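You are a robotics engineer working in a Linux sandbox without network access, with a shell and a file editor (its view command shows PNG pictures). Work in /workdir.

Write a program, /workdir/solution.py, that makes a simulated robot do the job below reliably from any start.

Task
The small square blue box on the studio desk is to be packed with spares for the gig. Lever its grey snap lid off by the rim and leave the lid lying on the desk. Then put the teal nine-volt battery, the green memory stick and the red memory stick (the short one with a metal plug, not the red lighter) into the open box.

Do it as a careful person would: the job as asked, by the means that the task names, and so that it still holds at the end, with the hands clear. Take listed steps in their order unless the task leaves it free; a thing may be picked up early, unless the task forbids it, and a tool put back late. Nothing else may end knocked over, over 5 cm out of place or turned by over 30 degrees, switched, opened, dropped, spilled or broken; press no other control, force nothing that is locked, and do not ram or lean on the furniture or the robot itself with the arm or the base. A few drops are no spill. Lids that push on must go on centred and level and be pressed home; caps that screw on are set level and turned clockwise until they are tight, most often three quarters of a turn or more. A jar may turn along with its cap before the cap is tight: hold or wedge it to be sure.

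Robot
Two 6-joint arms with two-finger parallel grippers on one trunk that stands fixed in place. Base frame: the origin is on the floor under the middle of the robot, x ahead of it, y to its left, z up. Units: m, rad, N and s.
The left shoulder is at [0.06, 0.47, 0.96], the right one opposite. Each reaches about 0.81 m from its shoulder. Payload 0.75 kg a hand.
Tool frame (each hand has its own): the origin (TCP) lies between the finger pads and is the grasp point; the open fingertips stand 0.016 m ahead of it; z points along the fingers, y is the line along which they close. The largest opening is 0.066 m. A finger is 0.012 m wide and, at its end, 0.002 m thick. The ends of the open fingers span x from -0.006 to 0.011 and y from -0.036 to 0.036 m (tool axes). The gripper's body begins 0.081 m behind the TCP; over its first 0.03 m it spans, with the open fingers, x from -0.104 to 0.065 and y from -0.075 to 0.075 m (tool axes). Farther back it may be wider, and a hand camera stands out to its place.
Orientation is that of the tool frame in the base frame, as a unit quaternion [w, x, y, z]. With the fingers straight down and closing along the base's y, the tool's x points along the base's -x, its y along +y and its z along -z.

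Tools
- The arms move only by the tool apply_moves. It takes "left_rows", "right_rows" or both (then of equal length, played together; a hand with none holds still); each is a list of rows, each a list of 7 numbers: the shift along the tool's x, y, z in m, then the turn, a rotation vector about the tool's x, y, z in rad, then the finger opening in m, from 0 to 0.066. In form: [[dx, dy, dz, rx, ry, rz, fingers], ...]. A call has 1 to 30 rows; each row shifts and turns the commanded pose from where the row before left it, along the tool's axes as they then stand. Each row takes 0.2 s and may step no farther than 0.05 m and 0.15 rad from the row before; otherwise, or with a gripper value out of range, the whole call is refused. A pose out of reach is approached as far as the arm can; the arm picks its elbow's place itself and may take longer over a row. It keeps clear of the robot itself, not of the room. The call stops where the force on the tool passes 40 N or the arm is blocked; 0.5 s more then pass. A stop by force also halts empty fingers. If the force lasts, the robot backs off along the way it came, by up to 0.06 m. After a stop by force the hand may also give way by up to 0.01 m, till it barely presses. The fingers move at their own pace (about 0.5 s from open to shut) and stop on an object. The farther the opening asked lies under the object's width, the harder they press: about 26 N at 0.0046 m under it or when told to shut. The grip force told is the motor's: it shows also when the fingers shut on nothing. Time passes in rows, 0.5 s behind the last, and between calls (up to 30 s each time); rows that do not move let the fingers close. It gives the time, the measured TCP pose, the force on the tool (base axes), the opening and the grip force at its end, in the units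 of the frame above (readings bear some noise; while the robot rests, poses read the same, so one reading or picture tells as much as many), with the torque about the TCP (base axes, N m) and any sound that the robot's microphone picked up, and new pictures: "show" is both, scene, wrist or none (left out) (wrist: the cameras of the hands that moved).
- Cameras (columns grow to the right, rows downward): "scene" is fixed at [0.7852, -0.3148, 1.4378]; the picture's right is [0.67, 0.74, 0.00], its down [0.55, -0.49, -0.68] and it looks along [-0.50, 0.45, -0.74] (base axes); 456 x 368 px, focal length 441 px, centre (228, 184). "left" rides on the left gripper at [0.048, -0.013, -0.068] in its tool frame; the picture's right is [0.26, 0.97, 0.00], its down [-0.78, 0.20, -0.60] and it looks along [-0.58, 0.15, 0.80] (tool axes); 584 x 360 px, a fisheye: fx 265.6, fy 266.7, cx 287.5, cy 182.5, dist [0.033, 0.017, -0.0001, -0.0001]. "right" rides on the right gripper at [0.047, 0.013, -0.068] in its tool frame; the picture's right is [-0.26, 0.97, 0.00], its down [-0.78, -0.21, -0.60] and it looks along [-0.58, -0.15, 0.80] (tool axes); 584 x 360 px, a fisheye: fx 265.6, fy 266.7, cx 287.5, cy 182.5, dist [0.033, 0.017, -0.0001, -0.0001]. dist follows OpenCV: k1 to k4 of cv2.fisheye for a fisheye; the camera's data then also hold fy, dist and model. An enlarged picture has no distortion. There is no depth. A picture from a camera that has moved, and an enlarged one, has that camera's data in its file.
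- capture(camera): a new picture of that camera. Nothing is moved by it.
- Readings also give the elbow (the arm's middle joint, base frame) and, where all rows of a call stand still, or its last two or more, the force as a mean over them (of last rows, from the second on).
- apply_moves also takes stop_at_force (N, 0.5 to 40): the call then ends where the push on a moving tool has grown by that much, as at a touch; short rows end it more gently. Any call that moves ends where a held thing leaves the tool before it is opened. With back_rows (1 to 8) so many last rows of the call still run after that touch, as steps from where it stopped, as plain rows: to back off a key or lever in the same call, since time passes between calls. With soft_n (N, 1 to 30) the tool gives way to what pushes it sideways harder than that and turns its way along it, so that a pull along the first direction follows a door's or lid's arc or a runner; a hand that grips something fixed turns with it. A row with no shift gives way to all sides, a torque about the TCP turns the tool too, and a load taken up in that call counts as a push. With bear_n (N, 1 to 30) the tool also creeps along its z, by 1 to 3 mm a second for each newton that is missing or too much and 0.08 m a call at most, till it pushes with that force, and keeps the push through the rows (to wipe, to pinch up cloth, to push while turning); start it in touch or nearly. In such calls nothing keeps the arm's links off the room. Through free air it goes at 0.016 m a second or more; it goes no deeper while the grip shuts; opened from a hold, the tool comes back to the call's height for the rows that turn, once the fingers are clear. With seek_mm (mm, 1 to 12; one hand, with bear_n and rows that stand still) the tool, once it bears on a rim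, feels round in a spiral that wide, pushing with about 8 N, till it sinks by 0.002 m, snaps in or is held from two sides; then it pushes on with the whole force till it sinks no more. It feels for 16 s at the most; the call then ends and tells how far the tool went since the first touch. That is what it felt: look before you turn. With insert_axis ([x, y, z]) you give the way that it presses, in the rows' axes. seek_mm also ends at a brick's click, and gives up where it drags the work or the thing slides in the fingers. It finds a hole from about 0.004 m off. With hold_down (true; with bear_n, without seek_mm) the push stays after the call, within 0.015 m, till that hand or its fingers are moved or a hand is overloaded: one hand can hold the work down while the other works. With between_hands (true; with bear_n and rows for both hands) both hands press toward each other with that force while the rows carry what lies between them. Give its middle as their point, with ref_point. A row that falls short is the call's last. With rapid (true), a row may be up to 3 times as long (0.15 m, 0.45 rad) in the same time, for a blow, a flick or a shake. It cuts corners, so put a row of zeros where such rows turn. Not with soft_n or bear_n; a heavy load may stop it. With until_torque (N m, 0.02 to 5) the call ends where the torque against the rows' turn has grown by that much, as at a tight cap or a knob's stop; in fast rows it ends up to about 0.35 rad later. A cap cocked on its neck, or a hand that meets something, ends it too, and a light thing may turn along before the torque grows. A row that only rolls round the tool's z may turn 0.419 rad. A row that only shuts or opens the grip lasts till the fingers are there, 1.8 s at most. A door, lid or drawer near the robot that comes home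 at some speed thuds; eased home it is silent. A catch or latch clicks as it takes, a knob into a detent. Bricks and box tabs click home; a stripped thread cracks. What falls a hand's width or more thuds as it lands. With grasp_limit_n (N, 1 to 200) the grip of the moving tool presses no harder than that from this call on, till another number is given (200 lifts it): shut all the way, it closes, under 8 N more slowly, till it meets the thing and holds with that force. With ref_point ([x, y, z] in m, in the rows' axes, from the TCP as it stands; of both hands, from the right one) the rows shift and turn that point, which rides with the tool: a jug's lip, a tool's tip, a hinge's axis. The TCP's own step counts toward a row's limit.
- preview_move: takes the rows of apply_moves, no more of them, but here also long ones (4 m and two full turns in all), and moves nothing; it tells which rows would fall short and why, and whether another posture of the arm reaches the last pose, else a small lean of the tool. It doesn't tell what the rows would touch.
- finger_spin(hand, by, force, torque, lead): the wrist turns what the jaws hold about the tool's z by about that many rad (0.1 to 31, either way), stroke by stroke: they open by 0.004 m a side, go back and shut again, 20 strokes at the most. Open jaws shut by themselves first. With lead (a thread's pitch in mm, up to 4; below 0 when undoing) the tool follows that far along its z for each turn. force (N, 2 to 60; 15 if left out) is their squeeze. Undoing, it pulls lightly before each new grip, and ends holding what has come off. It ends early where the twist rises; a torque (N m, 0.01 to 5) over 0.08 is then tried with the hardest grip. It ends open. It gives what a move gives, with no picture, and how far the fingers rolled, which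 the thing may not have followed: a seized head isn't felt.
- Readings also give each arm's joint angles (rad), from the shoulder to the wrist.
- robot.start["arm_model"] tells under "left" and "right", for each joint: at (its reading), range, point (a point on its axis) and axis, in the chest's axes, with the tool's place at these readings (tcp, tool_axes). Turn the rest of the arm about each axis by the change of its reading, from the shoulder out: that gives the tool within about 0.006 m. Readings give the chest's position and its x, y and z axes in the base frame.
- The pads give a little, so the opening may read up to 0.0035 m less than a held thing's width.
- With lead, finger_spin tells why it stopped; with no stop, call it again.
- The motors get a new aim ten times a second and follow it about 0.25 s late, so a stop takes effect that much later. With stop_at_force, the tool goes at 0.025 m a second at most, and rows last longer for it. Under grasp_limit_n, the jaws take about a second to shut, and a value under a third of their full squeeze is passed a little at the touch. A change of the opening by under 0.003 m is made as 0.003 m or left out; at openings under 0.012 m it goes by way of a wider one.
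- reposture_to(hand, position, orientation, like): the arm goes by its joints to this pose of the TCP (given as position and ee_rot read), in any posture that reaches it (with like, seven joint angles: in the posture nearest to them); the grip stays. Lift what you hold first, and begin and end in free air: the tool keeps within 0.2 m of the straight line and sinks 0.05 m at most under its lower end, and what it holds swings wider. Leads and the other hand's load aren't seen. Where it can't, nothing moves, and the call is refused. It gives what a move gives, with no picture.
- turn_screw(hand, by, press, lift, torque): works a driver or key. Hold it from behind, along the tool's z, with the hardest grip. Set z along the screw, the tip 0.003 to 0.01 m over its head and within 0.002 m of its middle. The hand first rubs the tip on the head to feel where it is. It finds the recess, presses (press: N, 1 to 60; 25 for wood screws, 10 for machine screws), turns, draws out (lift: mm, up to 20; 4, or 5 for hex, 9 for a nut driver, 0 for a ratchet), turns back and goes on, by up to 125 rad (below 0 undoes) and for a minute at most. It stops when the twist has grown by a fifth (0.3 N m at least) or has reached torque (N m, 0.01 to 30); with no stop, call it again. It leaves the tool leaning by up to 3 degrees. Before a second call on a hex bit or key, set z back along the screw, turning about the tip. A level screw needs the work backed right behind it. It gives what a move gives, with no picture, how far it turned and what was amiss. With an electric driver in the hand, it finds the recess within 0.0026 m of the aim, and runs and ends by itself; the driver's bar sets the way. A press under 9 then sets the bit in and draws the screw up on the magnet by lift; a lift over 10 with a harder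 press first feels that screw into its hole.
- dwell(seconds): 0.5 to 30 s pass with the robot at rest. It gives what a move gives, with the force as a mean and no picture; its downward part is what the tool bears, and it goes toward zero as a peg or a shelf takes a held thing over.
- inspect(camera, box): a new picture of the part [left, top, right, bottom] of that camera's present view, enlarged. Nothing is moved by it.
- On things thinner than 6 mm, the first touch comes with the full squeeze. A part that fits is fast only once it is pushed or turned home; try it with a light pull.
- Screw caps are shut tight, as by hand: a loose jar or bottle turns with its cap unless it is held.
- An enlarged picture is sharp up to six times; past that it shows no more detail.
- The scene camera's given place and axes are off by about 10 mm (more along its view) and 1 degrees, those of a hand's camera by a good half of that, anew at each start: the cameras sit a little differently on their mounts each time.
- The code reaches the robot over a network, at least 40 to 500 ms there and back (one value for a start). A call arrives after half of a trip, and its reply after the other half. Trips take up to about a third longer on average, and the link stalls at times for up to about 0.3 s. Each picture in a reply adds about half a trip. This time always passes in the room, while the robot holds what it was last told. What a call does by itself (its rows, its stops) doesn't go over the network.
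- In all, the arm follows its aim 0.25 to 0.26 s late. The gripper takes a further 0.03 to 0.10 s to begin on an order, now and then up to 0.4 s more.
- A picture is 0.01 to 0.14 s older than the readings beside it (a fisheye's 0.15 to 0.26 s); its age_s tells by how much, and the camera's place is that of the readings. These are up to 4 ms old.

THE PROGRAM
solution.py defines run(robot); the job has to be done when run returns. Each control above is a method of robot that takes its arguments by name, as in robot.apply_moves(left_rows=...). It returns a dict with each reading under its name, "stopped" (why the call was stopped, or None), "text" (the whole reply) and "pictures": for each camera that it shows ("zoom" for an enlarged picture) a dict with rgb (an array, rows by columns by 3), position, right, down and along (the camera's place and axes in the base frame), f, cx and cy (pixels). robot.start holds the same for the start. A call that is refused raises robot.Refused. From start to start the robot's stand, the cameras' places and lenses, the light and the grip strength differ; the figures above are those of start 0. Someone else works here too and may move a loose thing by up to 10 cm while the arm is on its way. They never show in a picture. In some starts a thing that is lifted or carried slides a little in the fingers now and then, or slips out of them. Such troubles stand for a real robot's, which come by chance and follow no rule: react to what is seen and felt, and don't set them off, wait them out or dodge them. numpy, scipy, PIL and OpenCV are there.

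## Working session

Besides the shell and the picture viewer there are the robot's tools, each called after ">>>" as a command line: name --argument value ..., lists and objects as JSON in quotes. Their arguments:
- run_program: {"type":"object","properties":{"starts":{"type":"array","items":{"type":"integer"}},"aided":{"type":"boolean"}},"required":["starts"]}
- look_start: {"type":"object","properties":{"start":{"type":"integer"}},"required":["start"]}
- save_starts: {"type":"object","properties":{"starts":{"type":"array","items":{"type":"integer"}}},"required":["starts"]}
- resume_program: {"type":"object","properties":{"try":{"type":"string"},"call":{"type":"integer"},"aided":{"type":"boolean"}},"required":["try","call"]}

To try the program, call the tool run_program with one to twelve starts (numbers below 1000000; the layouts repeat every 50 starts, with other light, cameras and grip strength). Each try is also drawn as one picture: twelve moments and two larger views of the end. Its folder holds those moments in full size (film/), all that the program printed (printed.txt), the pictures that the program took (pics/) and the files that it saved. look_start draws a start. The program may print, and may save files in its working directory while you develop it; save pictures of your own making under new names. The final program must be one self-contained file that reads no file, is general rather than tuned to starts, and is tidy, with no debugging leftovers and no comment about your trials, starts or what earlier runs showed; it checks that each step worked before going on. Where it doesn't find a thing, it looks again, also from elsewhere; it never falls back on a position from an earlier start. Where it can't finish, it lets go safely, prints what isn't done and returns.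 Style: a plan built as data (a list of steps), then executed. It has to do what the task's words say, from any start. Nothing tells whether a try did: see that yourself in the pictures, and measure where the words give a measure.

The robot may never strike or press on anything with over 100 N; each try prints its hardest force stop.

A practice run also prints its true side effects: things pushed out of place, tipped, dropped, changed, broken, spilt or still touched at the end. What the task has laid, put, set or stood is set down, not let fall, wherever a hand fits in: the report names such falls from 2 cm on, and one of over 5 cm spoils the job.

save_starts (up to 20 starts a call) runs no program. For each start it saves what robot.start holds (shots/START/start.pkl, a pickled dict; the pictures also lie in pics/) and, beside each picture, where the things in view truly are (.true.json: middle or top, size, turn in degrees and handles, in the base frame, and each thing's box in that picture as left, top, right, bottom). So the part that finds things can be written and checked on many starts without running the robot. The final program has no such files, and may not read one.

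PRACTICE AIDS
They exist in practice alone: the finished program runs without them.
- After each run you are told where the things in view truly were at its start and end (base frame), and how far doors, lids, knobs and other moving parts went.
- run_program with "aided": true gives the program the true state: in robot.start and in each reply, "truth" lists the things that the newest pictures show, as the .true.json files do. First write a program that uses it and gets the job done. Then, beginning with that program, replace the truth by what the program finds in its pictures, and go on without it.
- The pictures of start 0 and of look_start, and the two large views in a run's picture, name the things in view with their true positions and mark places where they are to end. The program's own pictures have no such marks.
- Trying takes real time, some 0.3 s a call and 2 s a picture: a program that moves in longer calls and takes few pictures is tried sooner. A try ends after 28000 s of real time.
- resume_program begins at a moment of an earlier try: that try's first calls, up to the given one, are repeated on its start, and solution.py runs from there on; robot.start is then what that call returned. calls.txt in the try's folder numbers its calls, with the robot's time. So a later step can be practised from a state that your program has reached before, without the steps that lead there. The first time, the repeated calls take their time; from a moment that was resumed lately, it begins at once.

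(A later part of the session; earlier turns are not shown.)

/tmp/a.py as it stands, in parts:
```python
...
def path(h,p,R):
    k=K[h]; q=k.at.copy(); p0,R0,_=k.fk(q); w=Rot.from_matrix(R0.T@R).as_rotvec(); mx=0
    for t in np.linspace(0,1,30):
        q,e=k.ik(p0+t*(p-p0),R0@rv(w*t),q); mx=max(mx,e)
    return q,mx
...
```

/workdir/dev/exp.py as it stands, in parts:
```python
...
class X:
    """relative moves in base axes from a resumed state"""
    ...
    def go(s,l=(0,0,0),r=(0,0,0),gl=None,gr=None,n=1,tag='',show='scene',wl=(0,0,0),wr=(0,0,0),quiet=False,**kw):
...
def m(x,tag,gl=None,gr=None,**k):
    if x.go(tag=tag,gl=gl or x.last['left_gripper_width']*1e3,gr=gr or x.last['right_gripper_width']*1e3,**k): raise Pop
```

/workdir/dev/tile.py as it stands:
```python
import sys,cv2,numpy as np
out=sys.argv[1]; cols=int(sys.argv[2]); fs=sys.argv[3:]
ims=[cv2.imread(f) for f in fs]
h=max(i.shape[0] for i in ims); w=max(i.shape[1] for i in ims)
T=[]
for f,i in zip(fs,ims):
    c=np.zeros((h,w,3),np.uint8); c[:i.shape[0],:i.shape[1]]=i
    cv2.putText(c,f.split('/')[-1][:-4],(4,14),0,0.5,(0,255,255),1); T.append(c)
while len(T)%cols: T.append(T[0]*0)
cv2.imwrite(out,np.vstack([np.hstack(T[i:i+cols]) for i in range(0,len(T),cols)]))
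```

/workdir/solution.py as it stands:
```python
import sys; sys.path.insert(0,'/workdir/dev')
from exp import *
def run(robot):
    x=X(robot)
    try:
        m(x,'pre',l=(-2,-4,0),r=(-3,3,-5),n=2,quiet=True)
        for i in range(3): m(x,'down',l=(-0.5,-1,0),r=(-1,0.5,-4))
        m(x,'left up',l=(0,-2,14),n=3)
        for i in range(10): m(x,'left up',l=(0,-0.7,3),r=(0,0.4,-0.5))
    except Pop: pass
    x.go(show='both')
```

```bash
cd /workdir/runs; tail -n +1 012_start2/printed.txt | cut -c1-100 | sed -n '1p;6p;11p;16p'; grep -A8 "\[6\] push" 011_start2/printed.txt | cut -c1-130; for r in 014 015 016 017; do echo == $r; tail -14 ${r}_start5/printed.txt | sed -e 's/| box lid.*//' | cut -c1-130 | tail -6; done; sed -n '/^def run/,$p' 017_start5/solution.py;  python3 ../dev/tile.py ../viz/t.png 2 041_start0/v045_031*.jpg 041_start1/v032_022*.jpg
```

```text
0 l s=376.3 z=0.809 Fu=3.2 Fz=4.0 ff=0.7 r s=303.8 z=0.7937 Fu=-15.7 Fz=8.3 ff=1.0 None
5 l s=378.3 z=0.8081 Fu=4.0 Fz=4.6 ff=1.3 r s=306.6 z=0.7936 Fu=-17.5 Fz=8.3 ff=1.2 None
10 l s=382.3 z=0.8072 Fu=6.0 Fz=3.9 ff=1.8 r s=310.1 z=0.7927 Fu=-21.1 Fz=11.0 ff=1.9 None
15 l s=384.7 z=0.8067 Fu=6.7 Fz=4.7 ff=1.7 r s=312.8 z=0.7925 Fu=-23.8 Fz=11.6 ff=2.1 None
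[6] push t=16.6  ['heard: pop']
    l p=[0.4193 0.114  0.8072] lag=[8.  4.6 3.1] rot=[-0.2 -0.7  0.4] F=[3.1, 3.2, 3.4] w=0.0392 ff=1.0
    r p=[0.3761 0.0594 0.7904] lag=[-0.6 -1.5  0.8] rot=[-0.3 -0.1 -0.2] F=[-6.6, -12.5, 6.5] w=0.0618 ff=1.2
    box [0.397, 0.087, 0.771] yaw -89.0 tilt 0 | box lid [0.392, 0.081, 0.803] yaw -88.0 tilt 1
    see left q=0.74/84 inbox=[27.2 27.7 56.8] dp=[ 4.4  1.1 -0.4] E=[-2.8 -0.4  1.2]
    see right q=0.74/84 inbox=[-27.  -25.7  43.3] dp=[-5.6  1.4  2.9] E=[ 3.2  3.5 -1.4]
[7] push t=18.7  
    l p=[0.4197 0.1151 0.8071] lag=[11.2  8.5  3. ] rot=[-0.2 -0.5  0.5] F=[13.4, 3.4, 6.5] w=0.0403 ff=4.4
    r p=[0.3789 0.0631 0.7839] lag=[-0.7 -0.6  4.3] rot=[ 0.  -0.3 -0.4] F=[-9.2, -11.8, 10.7] w=0.0625 ff=5.3
== 014
    box [0.44, 0.083, 0.771] yaw -88.0 tilt 0 
    see left q=0.96/98 inbox=[ 4.1 38.1 64.4] dp=[5.7 4.5 3.2] E=[-1.6 -1.1  1.8]
    see right q=0.73/60 inbox=[  1.3 -52.3  59. ] dp=[-5.   1.6 -5.1] E=[-1.5 -2.4  6.3]
[0.445, 0.7, 0.0, 1.773, 1.499, 0.902, -0.738] [0.724, 0.885, 0.0, 1.251, 1.121, 0.703, -1.588] [[-1.     0.     0.   ]
 [-0.     0.5   -0.866]
 [-0.    -0.866 -0.5  ]]
== 015
13 l [443.3 114.5 807.1] F=[-13.2, 19.0, 8.5] w=45.9 ff=2.6 r [459.6  31.3 810.8] F=[-16.1, -24.9, 7.7] w=40.0 ff=0.0  
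14 l [444.1 114.6 807.1] F=[-12.2, 20.2, 8.3] w=45.9 ff=1.9 r [460.4  31.6 811.1] F=[-18.8, -28.5, 7.4] w=39.7 ff=0.0  
15 l [445.3 114.2 807. ] F=[-15.8, 22.7, 10.2] w=46.2 ff=3.6 r [461.8  31.4 811.4] F=[-19.0, -29.2, 9.3] w=39.7 ff=0.1  
      box [0.444, 0.079, 0.779] yaw -89.0 tilt 14 
 l [445.6 114.2 807. ] F=[-14.4, 22.8, 8.8] w=46.2 ff=3.0 r [462.1  31.4 811.6] F=[-18.3, -28.6, 8.2] w=39.7 ff=0.1  
      box [0.445, 0.079, 0.779] yaw -89.0 tilt 14 
== 016
0.016 l [438.5 113.9 807.2] F=[-11.5, 19.0, 6.9] w=45.9 ff=2.7 r [453.8  31.2 813.1] F=[-14.4, -25.6, 8.3] w=40.0 ff=0.0  
      box [0.441, 0.079, 0.778] yaw -89.0 tilt 13 
back l [437.5 115.8 809.2] F=[-6.1, 3.2, 2.8] w=45.0 ff=0.2 r [451.2  30.8 811.9] F=[5.8, 7.2, 1.6] w=40.0 ff=0.1  
      box [0.44, 0.08, 0.775] yaw -88.0 tilt 6 
 l [437.4 115.8 809.4] F=[-8.4, 3.4, 4.4] w=45.0 ff=0.3 r [450.5  30.2 811.2] F=[6.9, 6.6, -0.6] w=40.0 ff=0.1  
      box [0.44, 0.08, 0.774] yaw -88.0 tilt 5 
== 017
      box [0.44, 0.081, 0.777] yaw -94.0 tilt 10 
8 l [446.7 116.1 802.8] F=[-6.7, 11.8, 6.0] w=45.6 ff=2.0 r [445.3  44.7 829.3] F=[-11.8, -19.6, 8.0] w=30.4 ff=1.9  
9 l [447.2 116.3 802.3] F=[-7.2, 13.9, 7.2] w=45.9 ff=2.3 r [446.1  44.5 828.9] F=[-15.8, -24.7, 9.7] w=30.7 ff=2.4  
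      box [0.442, 0.082, 0.777] yaw -93.0 tilt 10 
 l [447.5 116.3 802.2] F=[-7.5, 15.3, 7.8] w=45.9 ff=2.8 r [446.3  44.6 828.8] F=[-12.7, -25.0, 9.3] w=31.0 ff=2.5  
      box [0.442, 0.082, 0.776] yaw -93.0 tilt 10 
def run(robot):
    L=Lab2(robot); L.calib()
    RL=aim(-90,32,-90); RR=aim(90,40,90)
    lt=lambda y,z:low(RL,0.045,y,z)
    rt=lambda y,z:low(RR,0.03,y,z)
    L.to('over',left=lt(0.085,0.11),right=rt(-0.075,0.12))
    L.to('over',left=lt(0.065,0.06),right=rt(-0.06,0.08),comp=True)
    L.to('down',left=lt(0.048,0.039),right=rt(-0.049,0.057),comp=True)
    L.to('near',left=lt(0.038,0.037),right=rt(-0.040,0.053),comp=True,show='both')
    L.save()
    L.report=lambda *a:None
    for i in range(10):
        a=0.002
        r=L.go('push',right=dict(d=[-0.5*a,a,0]),left=dict(d=[-0.4*a,-a,0]),show='scene' if i%2 else 'none')
        brief(r,i)
        if r.get('heard'): break
    brief(L.go('look',right={},left={},show='both'))
    L.save()
```

View /workdir/viz/t.png

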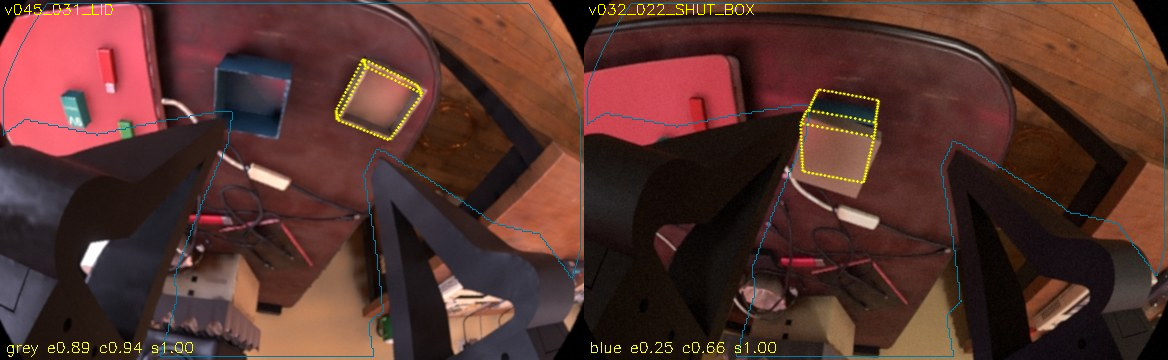

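```bash
cd /workdir; cat > solution.py <<'E'
import sys; sys.path.insert(0,'/workdir/dev')
from exp import *
def run(robot):
    x=X(robot)
    try:
        for i in range(5): m(x,'pre',l=(-1.5,-2.4,1),r=(-2.5,3,0),quiet=i<3)
        for i in range(10): m(x,'right up',r=(0,0,4))
    except Pop: pass
    x.go(show='both')
E
```

```text
(no output)
```

>>> resume_program --try "043_start1" --call 12 --aided true

```text
start 1: the program ran to its end; ended at 49 s after 14 calls; force stops 0; side effects: pick tub is still touched; pick tub lid is still touched; picture: runs/045_start1/film.png
truly, at the start (base frame, m): ear plug box middle [0.49, 0.13, 0.771], turned -90.0 degrees; nine volt battery middle [0.53, -0.09, 0.792], turned -90.0 degrees; memory stick middle [0.476, -0.03, 0.787], turned -90.0 degrees; memory stick middle [0.566, -0.02, 0.787], turned -90.0 degrees; ear plug box lid middle [0.49, 0.13, 0.803], turned -90.0 degrees; laptop lid middle [0.526, -0.141, 0.78], turned to -0.0 degrees (shut 0.0, open 103.0); laptop middle [0.533, -0.141, 0.761], turned -86.0 degrees; video adapter middle [0.62, 0.165, 0.755], turned 76.0 degrees; white adapter lead middle [0.565, 0.077, 0.759]; usb plug middle [0.566, 0.07, 0.754], turned 80.0 degrees; loose usb cable middle [0.659, 0.182, 0.755]; usb plug middle [0.677, 0.316, 0.754], turned -62.0 degrees; first f key middle [0.514, -0.474, 0.856], turned to -0.0 degrees (shut 0.0, open 4.0); red keyboard octave down button middle [0.625, -0.421, 0.88], slid to -0.0 (shut 0.0, open 0.002); first f sharp key middle [0.534, -0.486, 0.865], turned to -0.0 degrees (shut 0.0, open 6.0); loose audio cable middle [0.752, 0.159, 0.763]
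truly, at the end (base frame, m): ear plug box middle [0.486, 0.122, 0.771], turned -91.0 degrees; nine volt battery middle [0.53, -0.09, 0.792], turned -90.0 degrees; memory stick middle [0.476, -0.03, 0.787], turned -90.0 degrees; memory stick middle [0.566, -0.02, 0.787], turned -90.0 degrees; ear plug box lid middle [0.486, 0.141, 0.804], turned -100.0 degrees; white adapter lead middle [0.565, 0.077, 0.759]; usb plug middle [0.566, 0.07, 0.754], turned 80.0 degrees; video adapter middle [0.62, 0.165, 0.755], turned 76.0 degrees; jack plug middle [0.622, 0.056, 0.754], turned 13.0 degrees; loose usb cable middle [0.659, 0.182, 0.755]; usb plug middle [0.674, 0.031, 0.754], turned 38.0 degrees; laptop lid middle [0.526, -0.141, 0.78], turned to -0.0 degrees (shut 0.0, open 103.0); laptop middle [0.533, -0.141, 0.761], turned -86.0 degrees; loose audio cable middle [0.752, 0.159, 0.763]; loose usb cable middle [0.753, 0.131, 0.758]; lighter middle [0.749, 0.082, 0.757], turned -164.0 degrees
truly, parts that move: laptop lid turns from 0 (shut) to 103 (open) degrees: -0 at the start, -0 to -0 on the way, -0 at the end; first f key turns from 0 (shut) to 4 (open) degrees: -0 at the start, -0 to -0 on the way, -0 at the end; red keyboard octave down button slides from 0 (shut) to 2 (open) mm: -0 at the start, -0 to -0 on the way, -0 at the end; first f sharp key turns from 0 (shut) to 6 (open) degrees: -0 at the start, -0 to -0 on the way, -0 at the end
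4 pre l 483.7,160.5,806.7 c-6,-10,4 F2,7,2 w45.9 f2 | r 487.2,93.8,818.3 c-10,12,0 F-18,-30,8 w18.7 f2 | box 492,134,771 y-90 t0 lid 492,134,803 y-90 t0  
5 pre l 483.8,160.5,805.8 c-8,-12,5 F11,8,-1 w45.6 f2 | r 487.1,94.1,818.3 c-12,15,0 F-14,-30,8 w18.7 f2 |   
6 right up l 483.7,160.5,805.7 c-8,-12,5 F9,8,0 w45.6 f2 | r 487.0,94.1,818.3 c-12,15,4 F-11,-26,5 w18.7 f2 |   
7 right up l 483.5,160.4,805.6 c-8,-12,5 F10,9,0 w45.6 f2 | r 486.8,94.0,818.3 c-12,15,8 F-5,-19,3 w18.7 f2 |   
8 right up l 483.3,160.3,805.6 c-8,-12,5 F9,8,-0 w45.6 f1 | r 486.3,93.9,818.2 c-12,15,12 F-0,-12,0 w18.7 f2 |   
9 right up l 482.9,159.8,805.3 c-8,-12,5 F7,8,0 w45.6 f1 | r 485.7,93.5,818.1 c-12,15,16 F5,-3,-2 w19.0 f3 | box 491,134,771 y-90 t0 lid 491,134,803 y-91 t0  
10 right up l 482.6,159.6,805.3 c-8,-12,5 F7,9,-0 w45.6 f2 | r 484.7,93.2,818.5 c-12,15,20 F8,-0,-4 w19.0 f3 | box 491,133,771 y-91 t0 lid 491,133,803 y-91 t0  
11 right up l 482.1,159.2,805.4 c-8,-12,5 F6,8,-0 w45.6 f2 | r 484.1,93.1,818.5 c-12,15,24 F8,0,-6 w19.0 f2 | box 490,133,771 y-91 t0 lid 490,133,803 y-91 t0  
12 right up l 481.7,158.8,805.3 c-8,-12,5 F5,8,-0 w45.6 f2 | r 482.9,92.8,818.8 c-12,15,28 F6,-3,-6 w19.0 f2 | box 489,132,771 y-92 t0 lid 489,132,803 y-92 t0  
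13 right up l 477.4,152.1,805.8 c-8,-12,5 F2,0,0 w44.9 f0 | r 473.4,98.9,819.6 c-12,15,32 F4,6,-7 w18.0 f0 | box 487,125,771 y-92 t0 lid 486,139,803 y-99 t0 pop 
14  l 475.5,149.4,806.0 c-8,-12,5 F2,0,-1 w44.9 f0 | r 468.4,102.8,820.3 c-12,15,32 F4,7,-7 w18.0 f0 | box 487,122,771 y-91 t0 lid 486,141,804 y-100 t3
```

```bash
cd /workdir && ls && cat build.sh && cat src/b_robot.py
```

```text
__pycache__
build.sh
dev
pics
runs
shots
solution.py
src
start0
viz
#!/bin/bash
cd /workdir; cat src/a_vision.py src/b_robot.py > solution.py; [ "$1" = clean ] || cat dev/hook.py >> solution.py; python3 -m py_compile solution.py && wc -l solution.py


# ---------------------------------------------------------------- bare places on the desk

DESK_CELL = 0.003
DESK_PATCH = grid(*[np.arange(-0.24, 0.2401, DESK_CELL)] * 2, [0.0])[:, :, 0]


def bare_desk(sights):
    """A map around the box, from (view, box pose) pairs: 1 where the desk is bare, 0.5 where unseen."""
    radius = np.linalg.norm(DESK_PATCH, axis=-1)
    ring = (radius > 0.055) & (radius < 0.085)
    bare = np.full(radius.shape, -1.0)
    for view, box in sights:
        view.hide(box.shape.solids(box.pose, 0.004))
        pixels = view.pixels_of(box.pose[:3, 3] + DESK_PATCH)
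        seen = view.sample(view.clear, pixels) > 0.99
        if (seen & ring).sum() < 100:
            continue
        a, b, light = (view.sample(channel, pixels) for channel in view.hue)
        like_desk = seen
        for channel, tolerance in ((a, 0.35), (b, 0.15), (np.log(light + 8), 0.85)):
            like_desk = like_desk & (abs(channel - np.median(channel[seen & ring])) < tolerance)
        slope = np.linalg.norm(np.gradient(view.sample(view.tone, pixels), axis=(0, 1)), axis=(0, 3))
        smooth = like_desk & (slope < 0.6)
        _, regions = cv2.connectedComponents(smooth.astype(np.uint8), connectivity=4)
        joined = smooth & np.isin(regions, regions[ring])
        bare = np.where(seen, np.maximum(bare, joined), bare)
    return np.where(radius < 0.05, 0, np.where(bare < 0, 0.5, bare))


def bare_spots(bare, radius, wanted):
    """Offsets from the box, ordered by how bare the desk is around them and how near they are to `wanted`."""
    cells = int(radius / DESK_CELL)
    disc = cv2.getStructuringElement(cv2.MORPH_ELLIPSE, (2 * cells + 1,) * 2).astype(float)
    share = cv2.filter2D(bare, -1, disc / disc.sum(), borderType=cv2.BORDER_CONSTANT)
    cost = (1 - share + 3 * np.linalg.norm(DESK_PATCH - wanted, axis=-1))[::2, ::2].ravel()
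    good = share[::2, ::2].ravel() > 0.6
    return DESK_PATCH[::2, ::2].reshape(-1, 3)[good][np.argsort(cost[good])]


# ---------------------------------------------------------------- the arms

FULL_OPENING = 0.066
SPARE_REACH = 0.042  # nearer to full stretch, the joints' friction reads as a large force
SPARE_LEAD = np.array([3, 6, 0, 6, 12, 12, 12]) / 1000


def aimed(azimuth, pitch, roll=0):
    """Fingers toward the azimuth and `pitch` degrees below the horizon. At roll 0 the jaws close level."""
    return yawed(azimuth) @ turn([0, np.radians(pitch - 90), 0]) @ np.diag([-1.0, 1, -1]) @ yawed(roll)


def tips_at(rotation, place):
    return pose(rotation, place - rotation @ TIP)


def backed_off(tool, distance):
    return shifted(tool, -distance * tool[:3, 2])


class Arm:
    """What is known of one arm. Poses are in the base frame as this arm's own camera sees it."""

    def __init__(self, name, start):
        model = start["arm_model"][name]
        self.name, self.side = name, 1 if name == "left" else -1
        self.chain = np.vstack([model["point"], model["tcp"]]) + start["chest position"]
        self.axes, self.chain_angles = np.array(model["axis"]), np.array(model["at"])
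        self.shoulder, elbow, wrist, tcp = self.chain[[1, 3, 5, 7]]
        self.span = np.linalg.norm(elbow - self.shoulder) + np.linalg.norm(wrist - elbow)
        self.hand_length = np.linalg.norm(tcp - wrist)
        self.read(start)
        self.command, self.opening = self.reading, float(np.clip(self.width, 0, FULL_OPENING))
        self.mount = inverse(self.reading) @ View(start["pictures"][name]).pose
        self.level = np.eye(3)
        self.load = None

    def read(self, reply):
        w, x, y, z = reply[self.name + "_ee_rot"]
        self.reading = pose(Rotation.from_quat([x, y, z, w]).as_matrix(), reply[self.name + "_position"])
        self.angles = np.array(reply[self.name + "_joint angles"])
        self.width, self.squeeze = reply[self.name + "_gripper_width"], reply[self.name + "_finger_force"]

    @property
    def tool(self):
        return pose(self.level @ self.reading[:3, :3], self.reading[:3, 3])

    def jacobian(self, angles):
        chain, axes = self.chain.copy(), self.axes.copy()
        for j, angle in enumerate(angles - self.chain_angles):
            rotation = turn(axes[j] * angle)
            chain[j:], axes[j:] = chain[j] + (chain[j:] - chain[j]) @ rotation.T, axes[j:] @ rotation.T
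        return np.hstack([np.cross(axes, chain[-1] - chain[:-1]), axes]).T

    def command_for(self, goal):
        """The command that brings the tool to the goal, though each joint trails it by its friction and sag."""
        goal, angles = pose(self.level.T @ goal[:3, :3], goal[:3, 3]), self.angles
        lead = np.linalg.pinv(self.jacobian(angles), 0.01) @ twist(self.reading, self.command)
        for _ in range(10):
            jacobian = self.jacobian(angles)
            way = np.linalg.pinv(jacobian, 0.01) @ twist(self.reading, goal)
            angles = angles + way / 10
        reach = np.linalg.norm(backed_off(goal, self.hand_length)[:2, 3] - self.shoulder[:2])
        onward = np.array([2.5, 21 - 25 * reach, 0, 7, 0, 0, 0]) / 1000
        back = np.array([-2.0, 19 - 100 * reach, 0, -7, 0, 0, 0]) / 1000
        lead = np.clip(lead, back - SPARE_LEAD, onward + SPARE_LEAD)
        lead = np.where((way > 0.001) & (onward > 0), np.maximum(lead, onward), lead)
        lead = np.where((way < -0.001) & (back < 0), np.minimum(lead, back), lead)
        return nudged(goal, jacobian @ lead)

    def bearing(self, place):
        return np.degrees(np.arctan2(*(place - self.shoulder)[1::-1]))

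    def reaches(self, tool, spare=SPARE_REACH):
        return np.linalg.norm(backed_off(tool, self.hand_length)[:3, 3] - self.shoulder) < self.span - spare

    def steepest(self, place, azimuth):
        """The steepest pitch at which the fingertips reach the place and a little above it, or 0."""
        if abs(wrapped(azimuth - self.bearing(place))) > 100:
            return 0
        pitches = np.arange(42, 91, 2)
        fingers = np.exp(1j * np.radians(azimuth)) * np.cos(np.radians(pitches))
        fingers = np.c_[fingers.real, fingers.imag, -np.sin(np.radians(pitches))]
        wrists = place + 0.05 * UP - (self.hand_length + TIP_Z) * fingers
        return int(pitches[np.linalg.norm(wrists - self.shoulder, axis=1) < self.span - SPARE_REACH].max(initial=0))

    def view(self, picture):
        view = View(picture)
        view.pose = self.tool @ self.mount
        view.hide([moved_solid(self.tool, solid) for solid in finger_solids(max(self.width, 0))])
        return view

    def level_by(self, upright_thing):
        """Corrects the hand's tilt from a thing that stands upright, and gives that thing's corrected pose."""
        tilt = turn(np.cross(upright_thing[:3, 2], UP))
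        in_tool = inverse(self.tool) @ upright_thing
        self.level = tilt @ self.level
        return self.tool @ in_tool

    @property
    def holds_something(self):
        return self.squeeze > 3 and self.width > 0.003

    def holds(self, width):
        return self.holds_something and abs(self.width - width) < 0.006


# ---------------------------------------------------------------- planning grips and placings

Thing = namedtuple("Thing", "name shapes")
Grip = namedtuple("Grip", "angle pitch")
Load = namedtuple("Load", "shape in_tool width pitch taken_at")

INNER_HALF, RIM, BOX_FLOOR = 0.033, 0.042, 0.004
LEAST_PACKING_PITCH = 64


def crosswise(grip):
    """Whether the jaws close on the item's ends rather than on its long sides."""
    return abs(wrapped(grip.angle, 180)) > 45


def best_grip(arm, item):
    """The grip that best combines steep fingers with jaws square to the item's long sides, or None."""
    options = [Grip(side + skew, arm.steepest(item.pose[:3, 3], heading(item.pose) + side + skew))
               for side in (0, 90, 180, 270) for skew in (0, -6, 6, -12, 12)]
    merit = lambda grip: min(grip.pitch, 56) + 0.1 * grip.pitch - 0.6 * abs(wrapped(grip.angle, 90)) - 10 * crosswise(grip)
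    return max((grip for grip in options if grip.pitch), key=merit, default=None)


def packing_grip(arm, item, box):
    """A grip with which the arm can both take the item and lower it level into the box, or None."""
    at_box = arm.steepest(box.pose[:3, 3], arm.bearing(box.pose[:3, 3])) - 2
    options = [Grip(side, min(arm.steepest(item.pose[:3, 3], heading(item.pose) + side), at_box)) for side in (0, 180)]
    return max((grip for grip in options if grip.pitch >= LEAST_PACKING_PITCH), key=lambda grip: grip.pitch, default=None)


def grip_pose(item, grip):
    """The tool's pose for the grip, with the lowest corner of the fingertips just over the item's underside."""
    rotation = aimed(heading(item.pose) + grip.angle, grip.pitch)
    height = max(item.shape.size[2] - 0.012, 0.002) + abs(rotation[2, 0]) * (TIP_FRONT - TIP[0])
    return tips_at(rotation, item.pose[:3, 3] + height * UP)


def relay(arm, other, item, box, bare):
    """How one arm moves the item to a bare spot from which the other can pack it: (merit, grip, place, azimuth, pitch)."""
    grip, options = best_grip(arm, item), []
    offsets = bare_spots(bare, 0.04, [-0.075, 0.05 * arm.side, 0]) if grip else np.zeros((0, 3))
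    for rank, offset in enumerate(offsets[abs(offsets @ box.pose[:3, :3]).max(1) > 0.076][:150]):
        place = box.pose[:3, 3] + offset
        for azimuth in range(-150, 151, 10):
            pitch = min(arm.steepest(place, azimuth), grip.pitch + 8)
            there = item._replace(pose=pose(yawed(azimuth - 90 * round(grip.angle / 90)), place))
            onward = pitch >= 50 and packing_grip(other, there, box)
            if onward:
                merit = min(pitch, 64) + 0.5 * min(onward.pitch, 80) - 0.3 * rank
                options.append((merit, grip._replace(pitch=min(grip.pitch, pitch)), place, azimuth, pitch))
    return max(options, key=lambda option: option[0], default=None)


def resting(load, rotation, place):
    """The tool's pose that has the load's middle over the place, and its lowest corner at that height."""
    held = pose(rotation) @ load.in_tool
    return pose(rotation, place - np.r_[carry(held, load.shape.middle)[:2], carry(held, load.shape.corners)[:, 2].min()])


def near_walls(box, eye):
    """Those walls of the open box that stand between the eye and its inside."""
    sides = [box @ pose(yawed(yaw)) for yaw in range(0, 360, 90)]
    wall = cuboid([INNER_HALF - 0.001, -0.06, -0.01], [0.06, 0.06, RIM])
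    return [moved_solid(side, wall) for side in sides if carry(inverse(side), eye)[0] > INNER_HALF]


def packing_pose(arm, load, box, bed):
    """The tool's pose in the box's frame that sets the load on the bed with the most room to the walls."""
    depth = np.arange(0, 0.05, 0.002)[:, None]
    fingers = np.vstack([[x, side * (load.width / 2 + 0.003), TIP_Z] + depth * [flare, side * FLARE_OUT, -1]
                         for side in (-1, 1) for x, flare in ((TIP_FRONT, FLARE_FRONT), (TIP_BACK, -FLARE_BACK))])
    options = []
    for azimuth in range(-180, 180, 10):
        swing = abs(wrapped(heading(box) + azimuth - arm.bearing(box[:3, 3])))
        for gap in np.arange(0.002, 0.015, 0.003):
            tool = resting(load, aimed(azimuth, load.pitch), (bed + gap) * UP)
            body, tips = carry(tool @ load.in_tool, load.shape.corners), carry(tool, fingers)
            points = np.vstack([body + 0.003, body - 0.003, tips[tips[:, 2] < RIM + 0.002]])[:, :2]
            room = INNER_HALF - np.ptp(points, axis=0).max() / 2
            tool = shifted(tool, -np.r_[points.max(0) + points.min(0), 0] / 2)
            if swing < 95 and arm.reaches(shifted(box @ tool, 0.05 * UP), SPARE_REACH - 0.004):
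                options.append((min(room, 0.006) - 0.25 * gap - 1e-5 * swing, tool))
    if not options:
        raise Setback("the box is out of reach")
    return max(options, key=lambda option: option[0])[1]


# ---------------------------------------------------------------- the job

class Setback(Exception):
    """A step did not work out; it may be tried again."""


BOX = Thing("box", (SHUT_BOX, OPEN_BOX))
BOX_LID = Thing("lid", (LID,))
NINE_VOLT = Thing("battery", (BATTERY, BATTERY_ON_EDGE))
GREEN = Thing("green memory stick", (GREEN_STICK,))
RED = Thing("red memory stick", (RED_STICK,))

USUAL_DESK_HEIGHT = 0.75
NEAR, IN_HAND = Spread(0.007, 0.007, 0.04, 0.08), Spread(0.003, 0.003, 0.12, 0.04)
IN_BOX = Spread(0.008, 0.006, 0.15, 0.3)

# Where each hand's lower fingertip goes on the way to the lid: (out from the box's middle, over the desk).
LEVER_STATIONS = [((0.085, 0.110), (0.075, 0.120)), ((0.065, 0.065), (0.060, 0.082)),
                  ((0.048, 0.043), (0.045, 0.060)), ((0.0385, 0.0365), (0.0395, 0.0475))]
WEDGE_OPENING, LEVER_PITCH = 0.045, 32
PUSH_OPENING, PUSH_PITCH = 0.018, 40
LID_BITE, PINCHED_RIM = 0.014, 0.018


def squared(box):
    """The box's pose, turned by quarter turns to lie as nearly along the base's axes as it can."""
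    return pose(yawed(wrapped(heading(box.pose), 90)), box.pose[:3, 3])


class Job:
    def __init__(self, robot):
        self.robot = robot
        self.left, self.right = self.arms = Arm("left", robot.start), Arm("right", robot.start)
        self.known, self.ruled_out = {}, set()
        self.desk = USUAL_DESK_HEIGHT
        self.bed = BOX_FLOOR
        self.swing = 0
        self.searches = Counter()
        self.to_pack, self.handled = [NINE_VOLT, GREEN, RED], set()

    # ---- moving

    def drive(self, commands, openings=None, step=0.04, rest=0, pictures=False):
        """Moves the hands in straight lines to the commanded poses; gives the robot's last reply."""
        for arm, opening in (openings or {}).items():
            arm.opening = opening
        for _ in range(8):
            turns = {arm: Rotation.from_matrix(arm.command[:3, :3].T @ goal[:3, :3]).as_rotvec()
                     for arm, goal in commands.items()}
            count = int(max(max(apart(arm.command, goal) / step, np.linalg.norm(turns[arm]) / 0.12)
                            for arm, goal in commands.items())) + 1
            now, rows = min(count, 30 - rest), {}
            for arm, goal in commands.items():
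                shift, own = (goal[:3, 3] - arm.command[:3, 3]) / count, []
                for _ in range(now):
                    own.append([*(shift @ arm.command[:3, :3]), *(turns[arm] / count), arm.opening])
                    arm.command = pose(arm.command[:3, :3] @ turn(turns[arm] / count), arm.command[:3, 3] + shift)
                rows[arm.name + "_rows"] = np.array(own + [[0] * 6 + [arm.opening]] * rest).tolist()
            reply = self.robot.apply_moves(**rows, show="wrist" if pictures and now == count else "none")
            for arm in self.arms:
< truncated lines 309-444 >
...ookout(arm, x - 0.08, y + 0.03 * arm.side)}, {arm: 0.06}, pictures=True)[arm]
        box = self.note(arm, view, BOX)
        if box is None:
            del self.known[BOX]
            raise Setback("the box is not where it was")
        scene = self.scene()
        from_afar = self.spot(scene, BOX, box)
        return box, bare_desk([(view, box)] + ([(scene, from_afar)] if from_afar else []))

    # ---- steps: getting ready

    def calibrate(self):
        """Finds where each hand's camera sits, from the fingertips' outlines at several openings."""
        shots = {arm: [] for arm in self.arms}
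        for opening, shift in ((0.06, 0.0), (0.045, -0.02), (0.025, -0.02)):
            reply = self.drive({arm: shifted(arm.command, [shift, 0, 0.005]) for arm in self.arms},
                               dict.fromkeys(self.arms, opening), rest=3, pictures=True)
            for arm in self.arms:
                shots[arm].append((View(reply["pictures"][arm.name]), arm.width))
        for arm in self.arms:
            mount, share = fit_mount(shots[arm], inverse(arm.reading) @ shots[arm][-1][0].pose)
            if share < 0.55:
                raise Setback(f"the {arm.name} camera does not show its fingertips clearly")
            arm.mount = mount

    # ---- steps: the lid

    def open_box(self):
        box, bare = self.survey(self.left)
        if box.shape is SHUT_BOX:
            frames = self.close_in(box)
            self.spring_snap(frames)
            self.lever_up()
            self.lay_lid(frames[self.left], bare)
        self.check_lid()

    def lever_pose(self, arm, frame, out, height):
        """The hand comes from its own side with one finger over the other; the lower tip is at the given place."""
        opening, swing, pitch = (WEDGE_OPENING, 0, LEVER_PITCH) if arm is self.left else (PUSH_OPENING, self.swing, PUSH_PITCH)
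        rotation = aimed(-arm.side * (90 - swing), pitch, -90 * arm.side)
        to_upper = rotation[:, 1] * np.sign(rotation[2, 1]) * opening / 2
        return frame @ tips_at(rotation, [0, out * arm.side, height] + to_upper)

    def close_in(self, box):
        """Brings a left fingertip under the near rim and the right ones onto the far rim, looking on the way."""
        for self.swing in range(0, 36, 5):
            if self.right.reaches(self.lever_pose(self.right, squared(box), 0.03, 0.05), 0.075):
                break
        if not all(arm.reaches(self.lever_pose(arm, squared(box), 0.03, 0.05), 0.02) for arm in self.arms):
            raise Setback("the box is out of reach")
        seen = dict.fromkeys(self.arms, box)
        for k, station in enumerate(LEVER_STATIONS):
            views = self.go({arm: self.lever_pose(arm, squared(seen[arm]), *place)
                             for arm, place in zip(self.arms, station)},
                            {self.left: WEDGE_OPENING, self.right: PUSH_OPENING}, step=0.012 if k else 0.04,
                            pictures=True)
            seen = {arm: self.follow(arm, views[arm], BOX, seen[arm], 0.012 if k else 0.05) for arm in self.arms}
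        return {arm: squared(seen[arm]) for arm in self.arms}

    def spring_snap(self, frames):
        """Pushes the far rim in and up, against the finger braced under the near rim, till the snap lets go."""
        left, right = self.arms
        marks = {arm: inverse(frames[arm]) @ self.lever_pose(arm, frames[arm], 0, 0) for arm in self.arms}
        tip = lambda arm: (inverse(frames[arm]) @ arm.tool)[:3, 3] - marks[arm][:3, 3]
        ceiling = max(tip(right)[2], 0.05) + 0.002
        for _ in range(36):
            overhang = 0.071 - tip(left)[1] + tip(right)[1]
            if overhang > LID_BITE - 0.002:
                return
            sprung, commands = overhang > 0.005, {}
            for arm in self.arms:
                advance = 0.0013 if not sprung else 0.003 if arm is right else 0
                lift = 0.0045 if arm is right and not sprung and tip(arm)[2] < ceiling else 0
                shift = [-0.5 * advance - np.clip(0.3 * tip(arm)[0], -0.001, 0.001), -arm.side * advance, lift]
                commands[arm] = shifted(arm.command, frames[arm][:3, :3] @ shift)
            self.drive(commands, {arm: arm.width for arm in self.arms}, rest=1)
            if max(abs((arm.command - arm.reading)[:3, 3] @ frames[arm][:3, 1]) for arm in self.arms) > 0.025:
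                break
        raise Setback("the lid's snap did not let go")

    def lever_up(self):
        """Pinches the freed rim and lifts it, so that the lid swings up about its far edge and comes away."""
        left, right = self.arms
        self.go({right: shifted(right.tool, 0.02 * UP)}, step=0.02)
        self.go({right: backed_off(shifted(right.tool, 0.04 * UP), 0.05)})
        self.set_jaws(left, 0.034)
        self.set_jaws(left, 0.0)
        left.load = Load(LID, None, PINCHED_RIM, LEVER_PITCH, left.tool)
        self.rise(left, 0.108, step=0.008)
        self.check_load(left, BOX_LID)

    def lay_lid(self, frame, bare):
        """Sets the lid's low edge on a bare spot, lowers the rim on the finger under it and draws that out."""
        left, back = self.left, frame[:3, 1]
        spots = [spot for spot in bare_spots(bare, 0.05, 0.11 * back) if spot @ back > 0.09 or abs(spot @ frame[:3, 0]) > 0.09]
        if not spots:
            raise Setback("there is no room for the lid")
        target = shifted(frame, spots[0])
        out = LID.size[1] / 2 - LID_BITE
        edge_drop = (LID.size[1] - LID_BITE) * np.sin(np.radians(LEVER_PITCH + 3))
        jaws = (WEDGE_OPENING - left.width) / 2 * np.array([np.sin(np.radians(LEVER_PITCH)), -np.cos(np.radians(LEVER_PITCH))])
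        over = self.lever_pose(left, target, *([out, 0] + jaws))
        self.go({left: shifted(over, (left.tool[2, 3] - over[2, 3]) * UP)}, step=0.02)
        self.check_load(left, BOX_LID)
        self.go({left: shifted(over, edge_drop * UP)}, step=0.012)
        left.load = None
        self.set_jaws(left, 0.03)
        lowered = self.lever_pose(left, target, out + 0.006, 0.003)
        self.go({left: lowered}, {left: WEDGE_OPENING}, step=0.006)
        self.go({left: shifted(lowered, 0.05 * back)}, step=0.01)
        self.go({left: shifted(lowered, 0.07 * back + 0.025 * UP)}, step=0.015)
        self.known[BOX_LID] = Sighting(LID, target, 1, 1, 1)
        self.known[BOX] = self.known[BOX]._replace(shape=OPEN_BOX)

    def check_lid(self):
        box, _ = self.survey(self.left)
        lid = self.note(self.left, self.look(self.left)[self.left], BOX_LID)
        if box.shape is not OPEN_BOX or lid is None or abs(lid.pose[2, 3] - box.pose[2, 3]) > 0.012:
            raise Setback("the lid is not lying on the desk")
        self.ruled_out.add(SHUT_BOX)

    # ---- steps: the spares

    def pack(self, thing):
        inside = thing in self.handled and thing not in self.known and self.look_into_box(self.left, thing)
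        if not inside:
            if self.packer(thing) is None:
                self.pass_over(thing)
            arm, grip = self.packer(thing) or (None, None)
            if arm is None:
                raise Setback(f"no hand reaches both the {thing.name} and the box")
            self.pick(arm, thing, grip)
            self.lower_into_box(arm, thing)
            inside = self.look_into_box(arm, thing)
        if not inside:
            raise Setback(f"the {thing.name} is not seen in the box")
        self.bed += thing.shapes[0].size[2]
        self.to_pack.remove(thing)

    def packer(self, thing):
        box, item = self.find(BOX), self.find(thing)
        options = [(arm, packing_grip(arm, item, box)) for arm in self.arms]
        return max((option for option in options if option[1]), key=lambda option: option[1].pitch, default=None)

    def pick(self, arm, thing, grip):
        item = self.known[thing]
        width, azimuth = item.shape.size[0 if crosswise(grip) else 1], heading(item.pose) + grip.angle
        opening = min(width + 0.022, FULL_OPENING)
        self.take_turn(arm)
        for distance, tolerance in ((0.11, 0.035), (0.06, 0.02), (0.028, 0.012), (0, 0.008)):
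            goal = backed_off(grip_pose(item, grip), distance)
            view = self.go({arm: goal}, {arm: opening}, step=0.04 if distance > 0.1 else 0.012,
                           within=None if distance else 0.003, pictures=True)[arm]
            item = self.follow(arm, view, thing, item, tolerance)
            grip = grip._replace(angle=grip.angle + 180 * round(wrapped(azimuth - heading(item.pose) - grip.angle) / 180))
        in_tool = inverse(arm.tool) @ item.pose @ pose(yawed(wrapped(grip.angle, 90)))
        in_tool = shifted(in_tool, [0, -carry(in_tool, item.shape.middle)[1], 0])
        arm.load = Load(item.shape, in_tool, width, grip.pitch, arm.tool)
        self.handled.add(thing)
        del self.known[thing]
        self.set_jaws(arm, 0.0)
        if not arm.holds(width):
            raise Setback(f"the fingers missed the {thing.name}")
        self.rise(arm, max(0.082, arm.tool[2, 3] - self.desk + 0.025), step=0.015)
        self.check_load(arm, thing)

    def check_load(self, arm, thing, view=None):
        """Makes sure that the thing is still held, sees how it lies in the fingers and masks it in the view."""
        if not arm.holds(arm.load.width):
            raise Setback(f"the {thing.name} slipped out of the fingers")
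        if view:
            seen = best_sighting(view, arm.load.shape, [arm.tool @ arm.load.in_tool] * 3, IN_HAND)
            if plausible(seen):
                arm.load = arm.load._replace(in_tool=inverse(arm.tool) @ seen.pose)
            view.hide(arm.load.shape.solids(arm.tool @ arm.load.in_tool, 0.002))

    def let_go(self, arm):
        self.set_jaws(arm, min(arm.load.width + 0.007, FULL_OPENING))
        left_at = Sighting(arm.load.shape, arm.tool @ arm.load.in_tool, 1, 1, 1)
        arm.load = None
        self.rise(arm, 0.09)
        return left_at

    def pass_over(self, thing):
        """One hand moves the thing to a bare spot from which a hand can pack it."""
        box, bare = self.survey(self.left)
        options = [(arm, relay(arm, other, self.find(thing), box, bare)) for arm, other in (self.arms, self.arms[::-1])]
        if not any(plan for _, plan in options):
            raise Setback(f"the {thing.name} cannot be brought within reach")
        arm, (_, grip, place, azimuth, pitch) = max((o for o in options if o[1]), key=lambda option: option[1][0])
        self.pick(arm, thing, grip)
        goal = lambda: resting(arm.load, aimed(azimuth, pitch), np.r_[place[:2], self.desk])
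        view = self.go({arm: shifted(goal(), 0.06 * UP)}, step=0.025, pictures=True)[arm]
        self.check_load(arm, thing, view)
        self.go({arm: shifted(goal(), 0.015 * UP)}, step=0.012)
        self.touch_down(arm, goal())
        self.check_load(arm, thing)
        left_at = self.let_go(arm)
        self.known[thing] = left_at._replace(pose=upright(left_at.pose))

    def lower_into_box(self, arm, thing):
        box, depth = self.known[BOX], RIM - self.bed
        for distance, tolerance in ((0.035, 0.04), (0, 0.012)):
            goal = box.pose @ packing_pose(arm, arm.load, box.pose, self.bed)
            view = self.go({arm: backed_off(shifted(goal, (depth + 0.012) * UP), distance)},
                           step=0.025 if distance else 0.012, pictures=True)[arm]
            self.check_load(arm, thing, view)
            box = self.follow(arm, view, BOX, box, tolerance)
        goal = box.pose @ packing_pose(arm, arm.load, box.pose, self.bed)
        self.go({arm: shifted(goal, (depth + 0.002) * UP)}, step=0.008, within=0.0025)
        self.go({arm: goal}, step=0.008, within=0.003)
        self.check_load(arm, thing)
        self.let_go(arm)

    def look_into_box(self, arm, thing):
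        """The thing as a hand sees it inside the box, below the rim; or None."""
        place = self.find(BOX).pose[:3, 3]
        azimuth = arm.bearing(place)
        tool = tips_at(aimed(azimuth, max(arm.steepest(place + 0.04 * UP, azimuth), 50)), place + 0.085 * UP)
        self.take_turn(arm)
        view = self.go({arm: shifted(tool, yawed(azimuth) @ [-0.015, 0, 0])}, {arm: 0.062}, pictures=True)[arm]
        box = self.follow(arm, view, BOX, self.known[BOX], 0.04).pose
        view.hide(near_walls(box, view.pose[:3, 3]))
        guesses = [box @ pose(yawed(yaw), self.bed * UP) for yaw in range(0, 360, 45)]
        seen = max((best_sighting(view, shape, guesses, IN_BOX) for shape in thing.shapes), key=worth)
        middle = carry(inverse(box) @ seen.pose, seen.shape.middle)
        return seen if plausible(seen) and abs(middle[:2]).max() < INNER_HALF and -0.01 < middle[2] < RIM + 0.005 else None

    # ---- after a setback

    def recover(self):
        """Puts back what is still held and draws the hands out from wherever they are."""
        for arm in self.arms:
            if arm.load:
                self.drive({arm: arm.reading}, rest=3)
                if arm.holds_something and apart(arm.tool, arm.load.taken_at) > 0.012:
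                    self.rise(arm, 0.085)
                    self.go({arm: shifted(arm.load.taken_at, 0.04 * UP)}, step=0.025)
                    self.go({arm: arm.load.taken_at}, step=0.008)
                if arm.holds_something:
                    self.set_jaws(arm, min(arm.width + 0.01, FULL_OPENING))
                arm.load = None
        sideways = [arm for arm in self.arms if arm.tool[2, 3] < self.desk + 0.1 and abs(arm.tool[2, 1]) > 0.5]
        if sideways:
            self.drive({arm: arm.reading for arm in sideways}, {arm: max(arm.opening, 0.04) for arm in sideways}, rest=2)
            self.go({arm: shifted(arm.tool, 0.045 * arm.tool[:3, 2] * [-1, -1, -0.3]) for arm in sideways}, step=0.015)
        for arm in self.arms:
            self.rise(arm, 0.13)


Step = namedtuple("Step", "what action things")
TRIES = 8
PLAN = [
    Step("find where the hand cameras sit", Job.calibrate, ()),
    Step("lever the lid off and lay it on the desk", Job.open_box, ()),
    Step("put the battery into the box", Job.pack, (NINE_VOLT,)),
    Step("put the green memory stick into the box", Job.pack, (GREEN,)),
    Step("put the red memory stick into the box", Job.pack, (RED,)),
    Step("take the hands clear", Job.park, ()),
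]


def attempt(job, what, action, things=()):
    try:
        action(job, *things)
        return True
    except (Setback, job.robot.Refused) as setback:
        print(f"{what}: {setback}")
        return False


def carry_out(job, step):
    for _ in range(TRIES):
        if attempt(job, *step):
            return True
        any(attempt(job, "draw back", Job.recover) for _ in range(3))
    return False


def run(robot):
    job = Job(robot)
    for k, step in enumerate(PLAN):
        if not carry_out(job, step):
            attempt(job, *PLAN[-1])
            print("Not done:", "; ".join(left.what for left in PLAN[k:-1]))
            return
    print("Done.")
```

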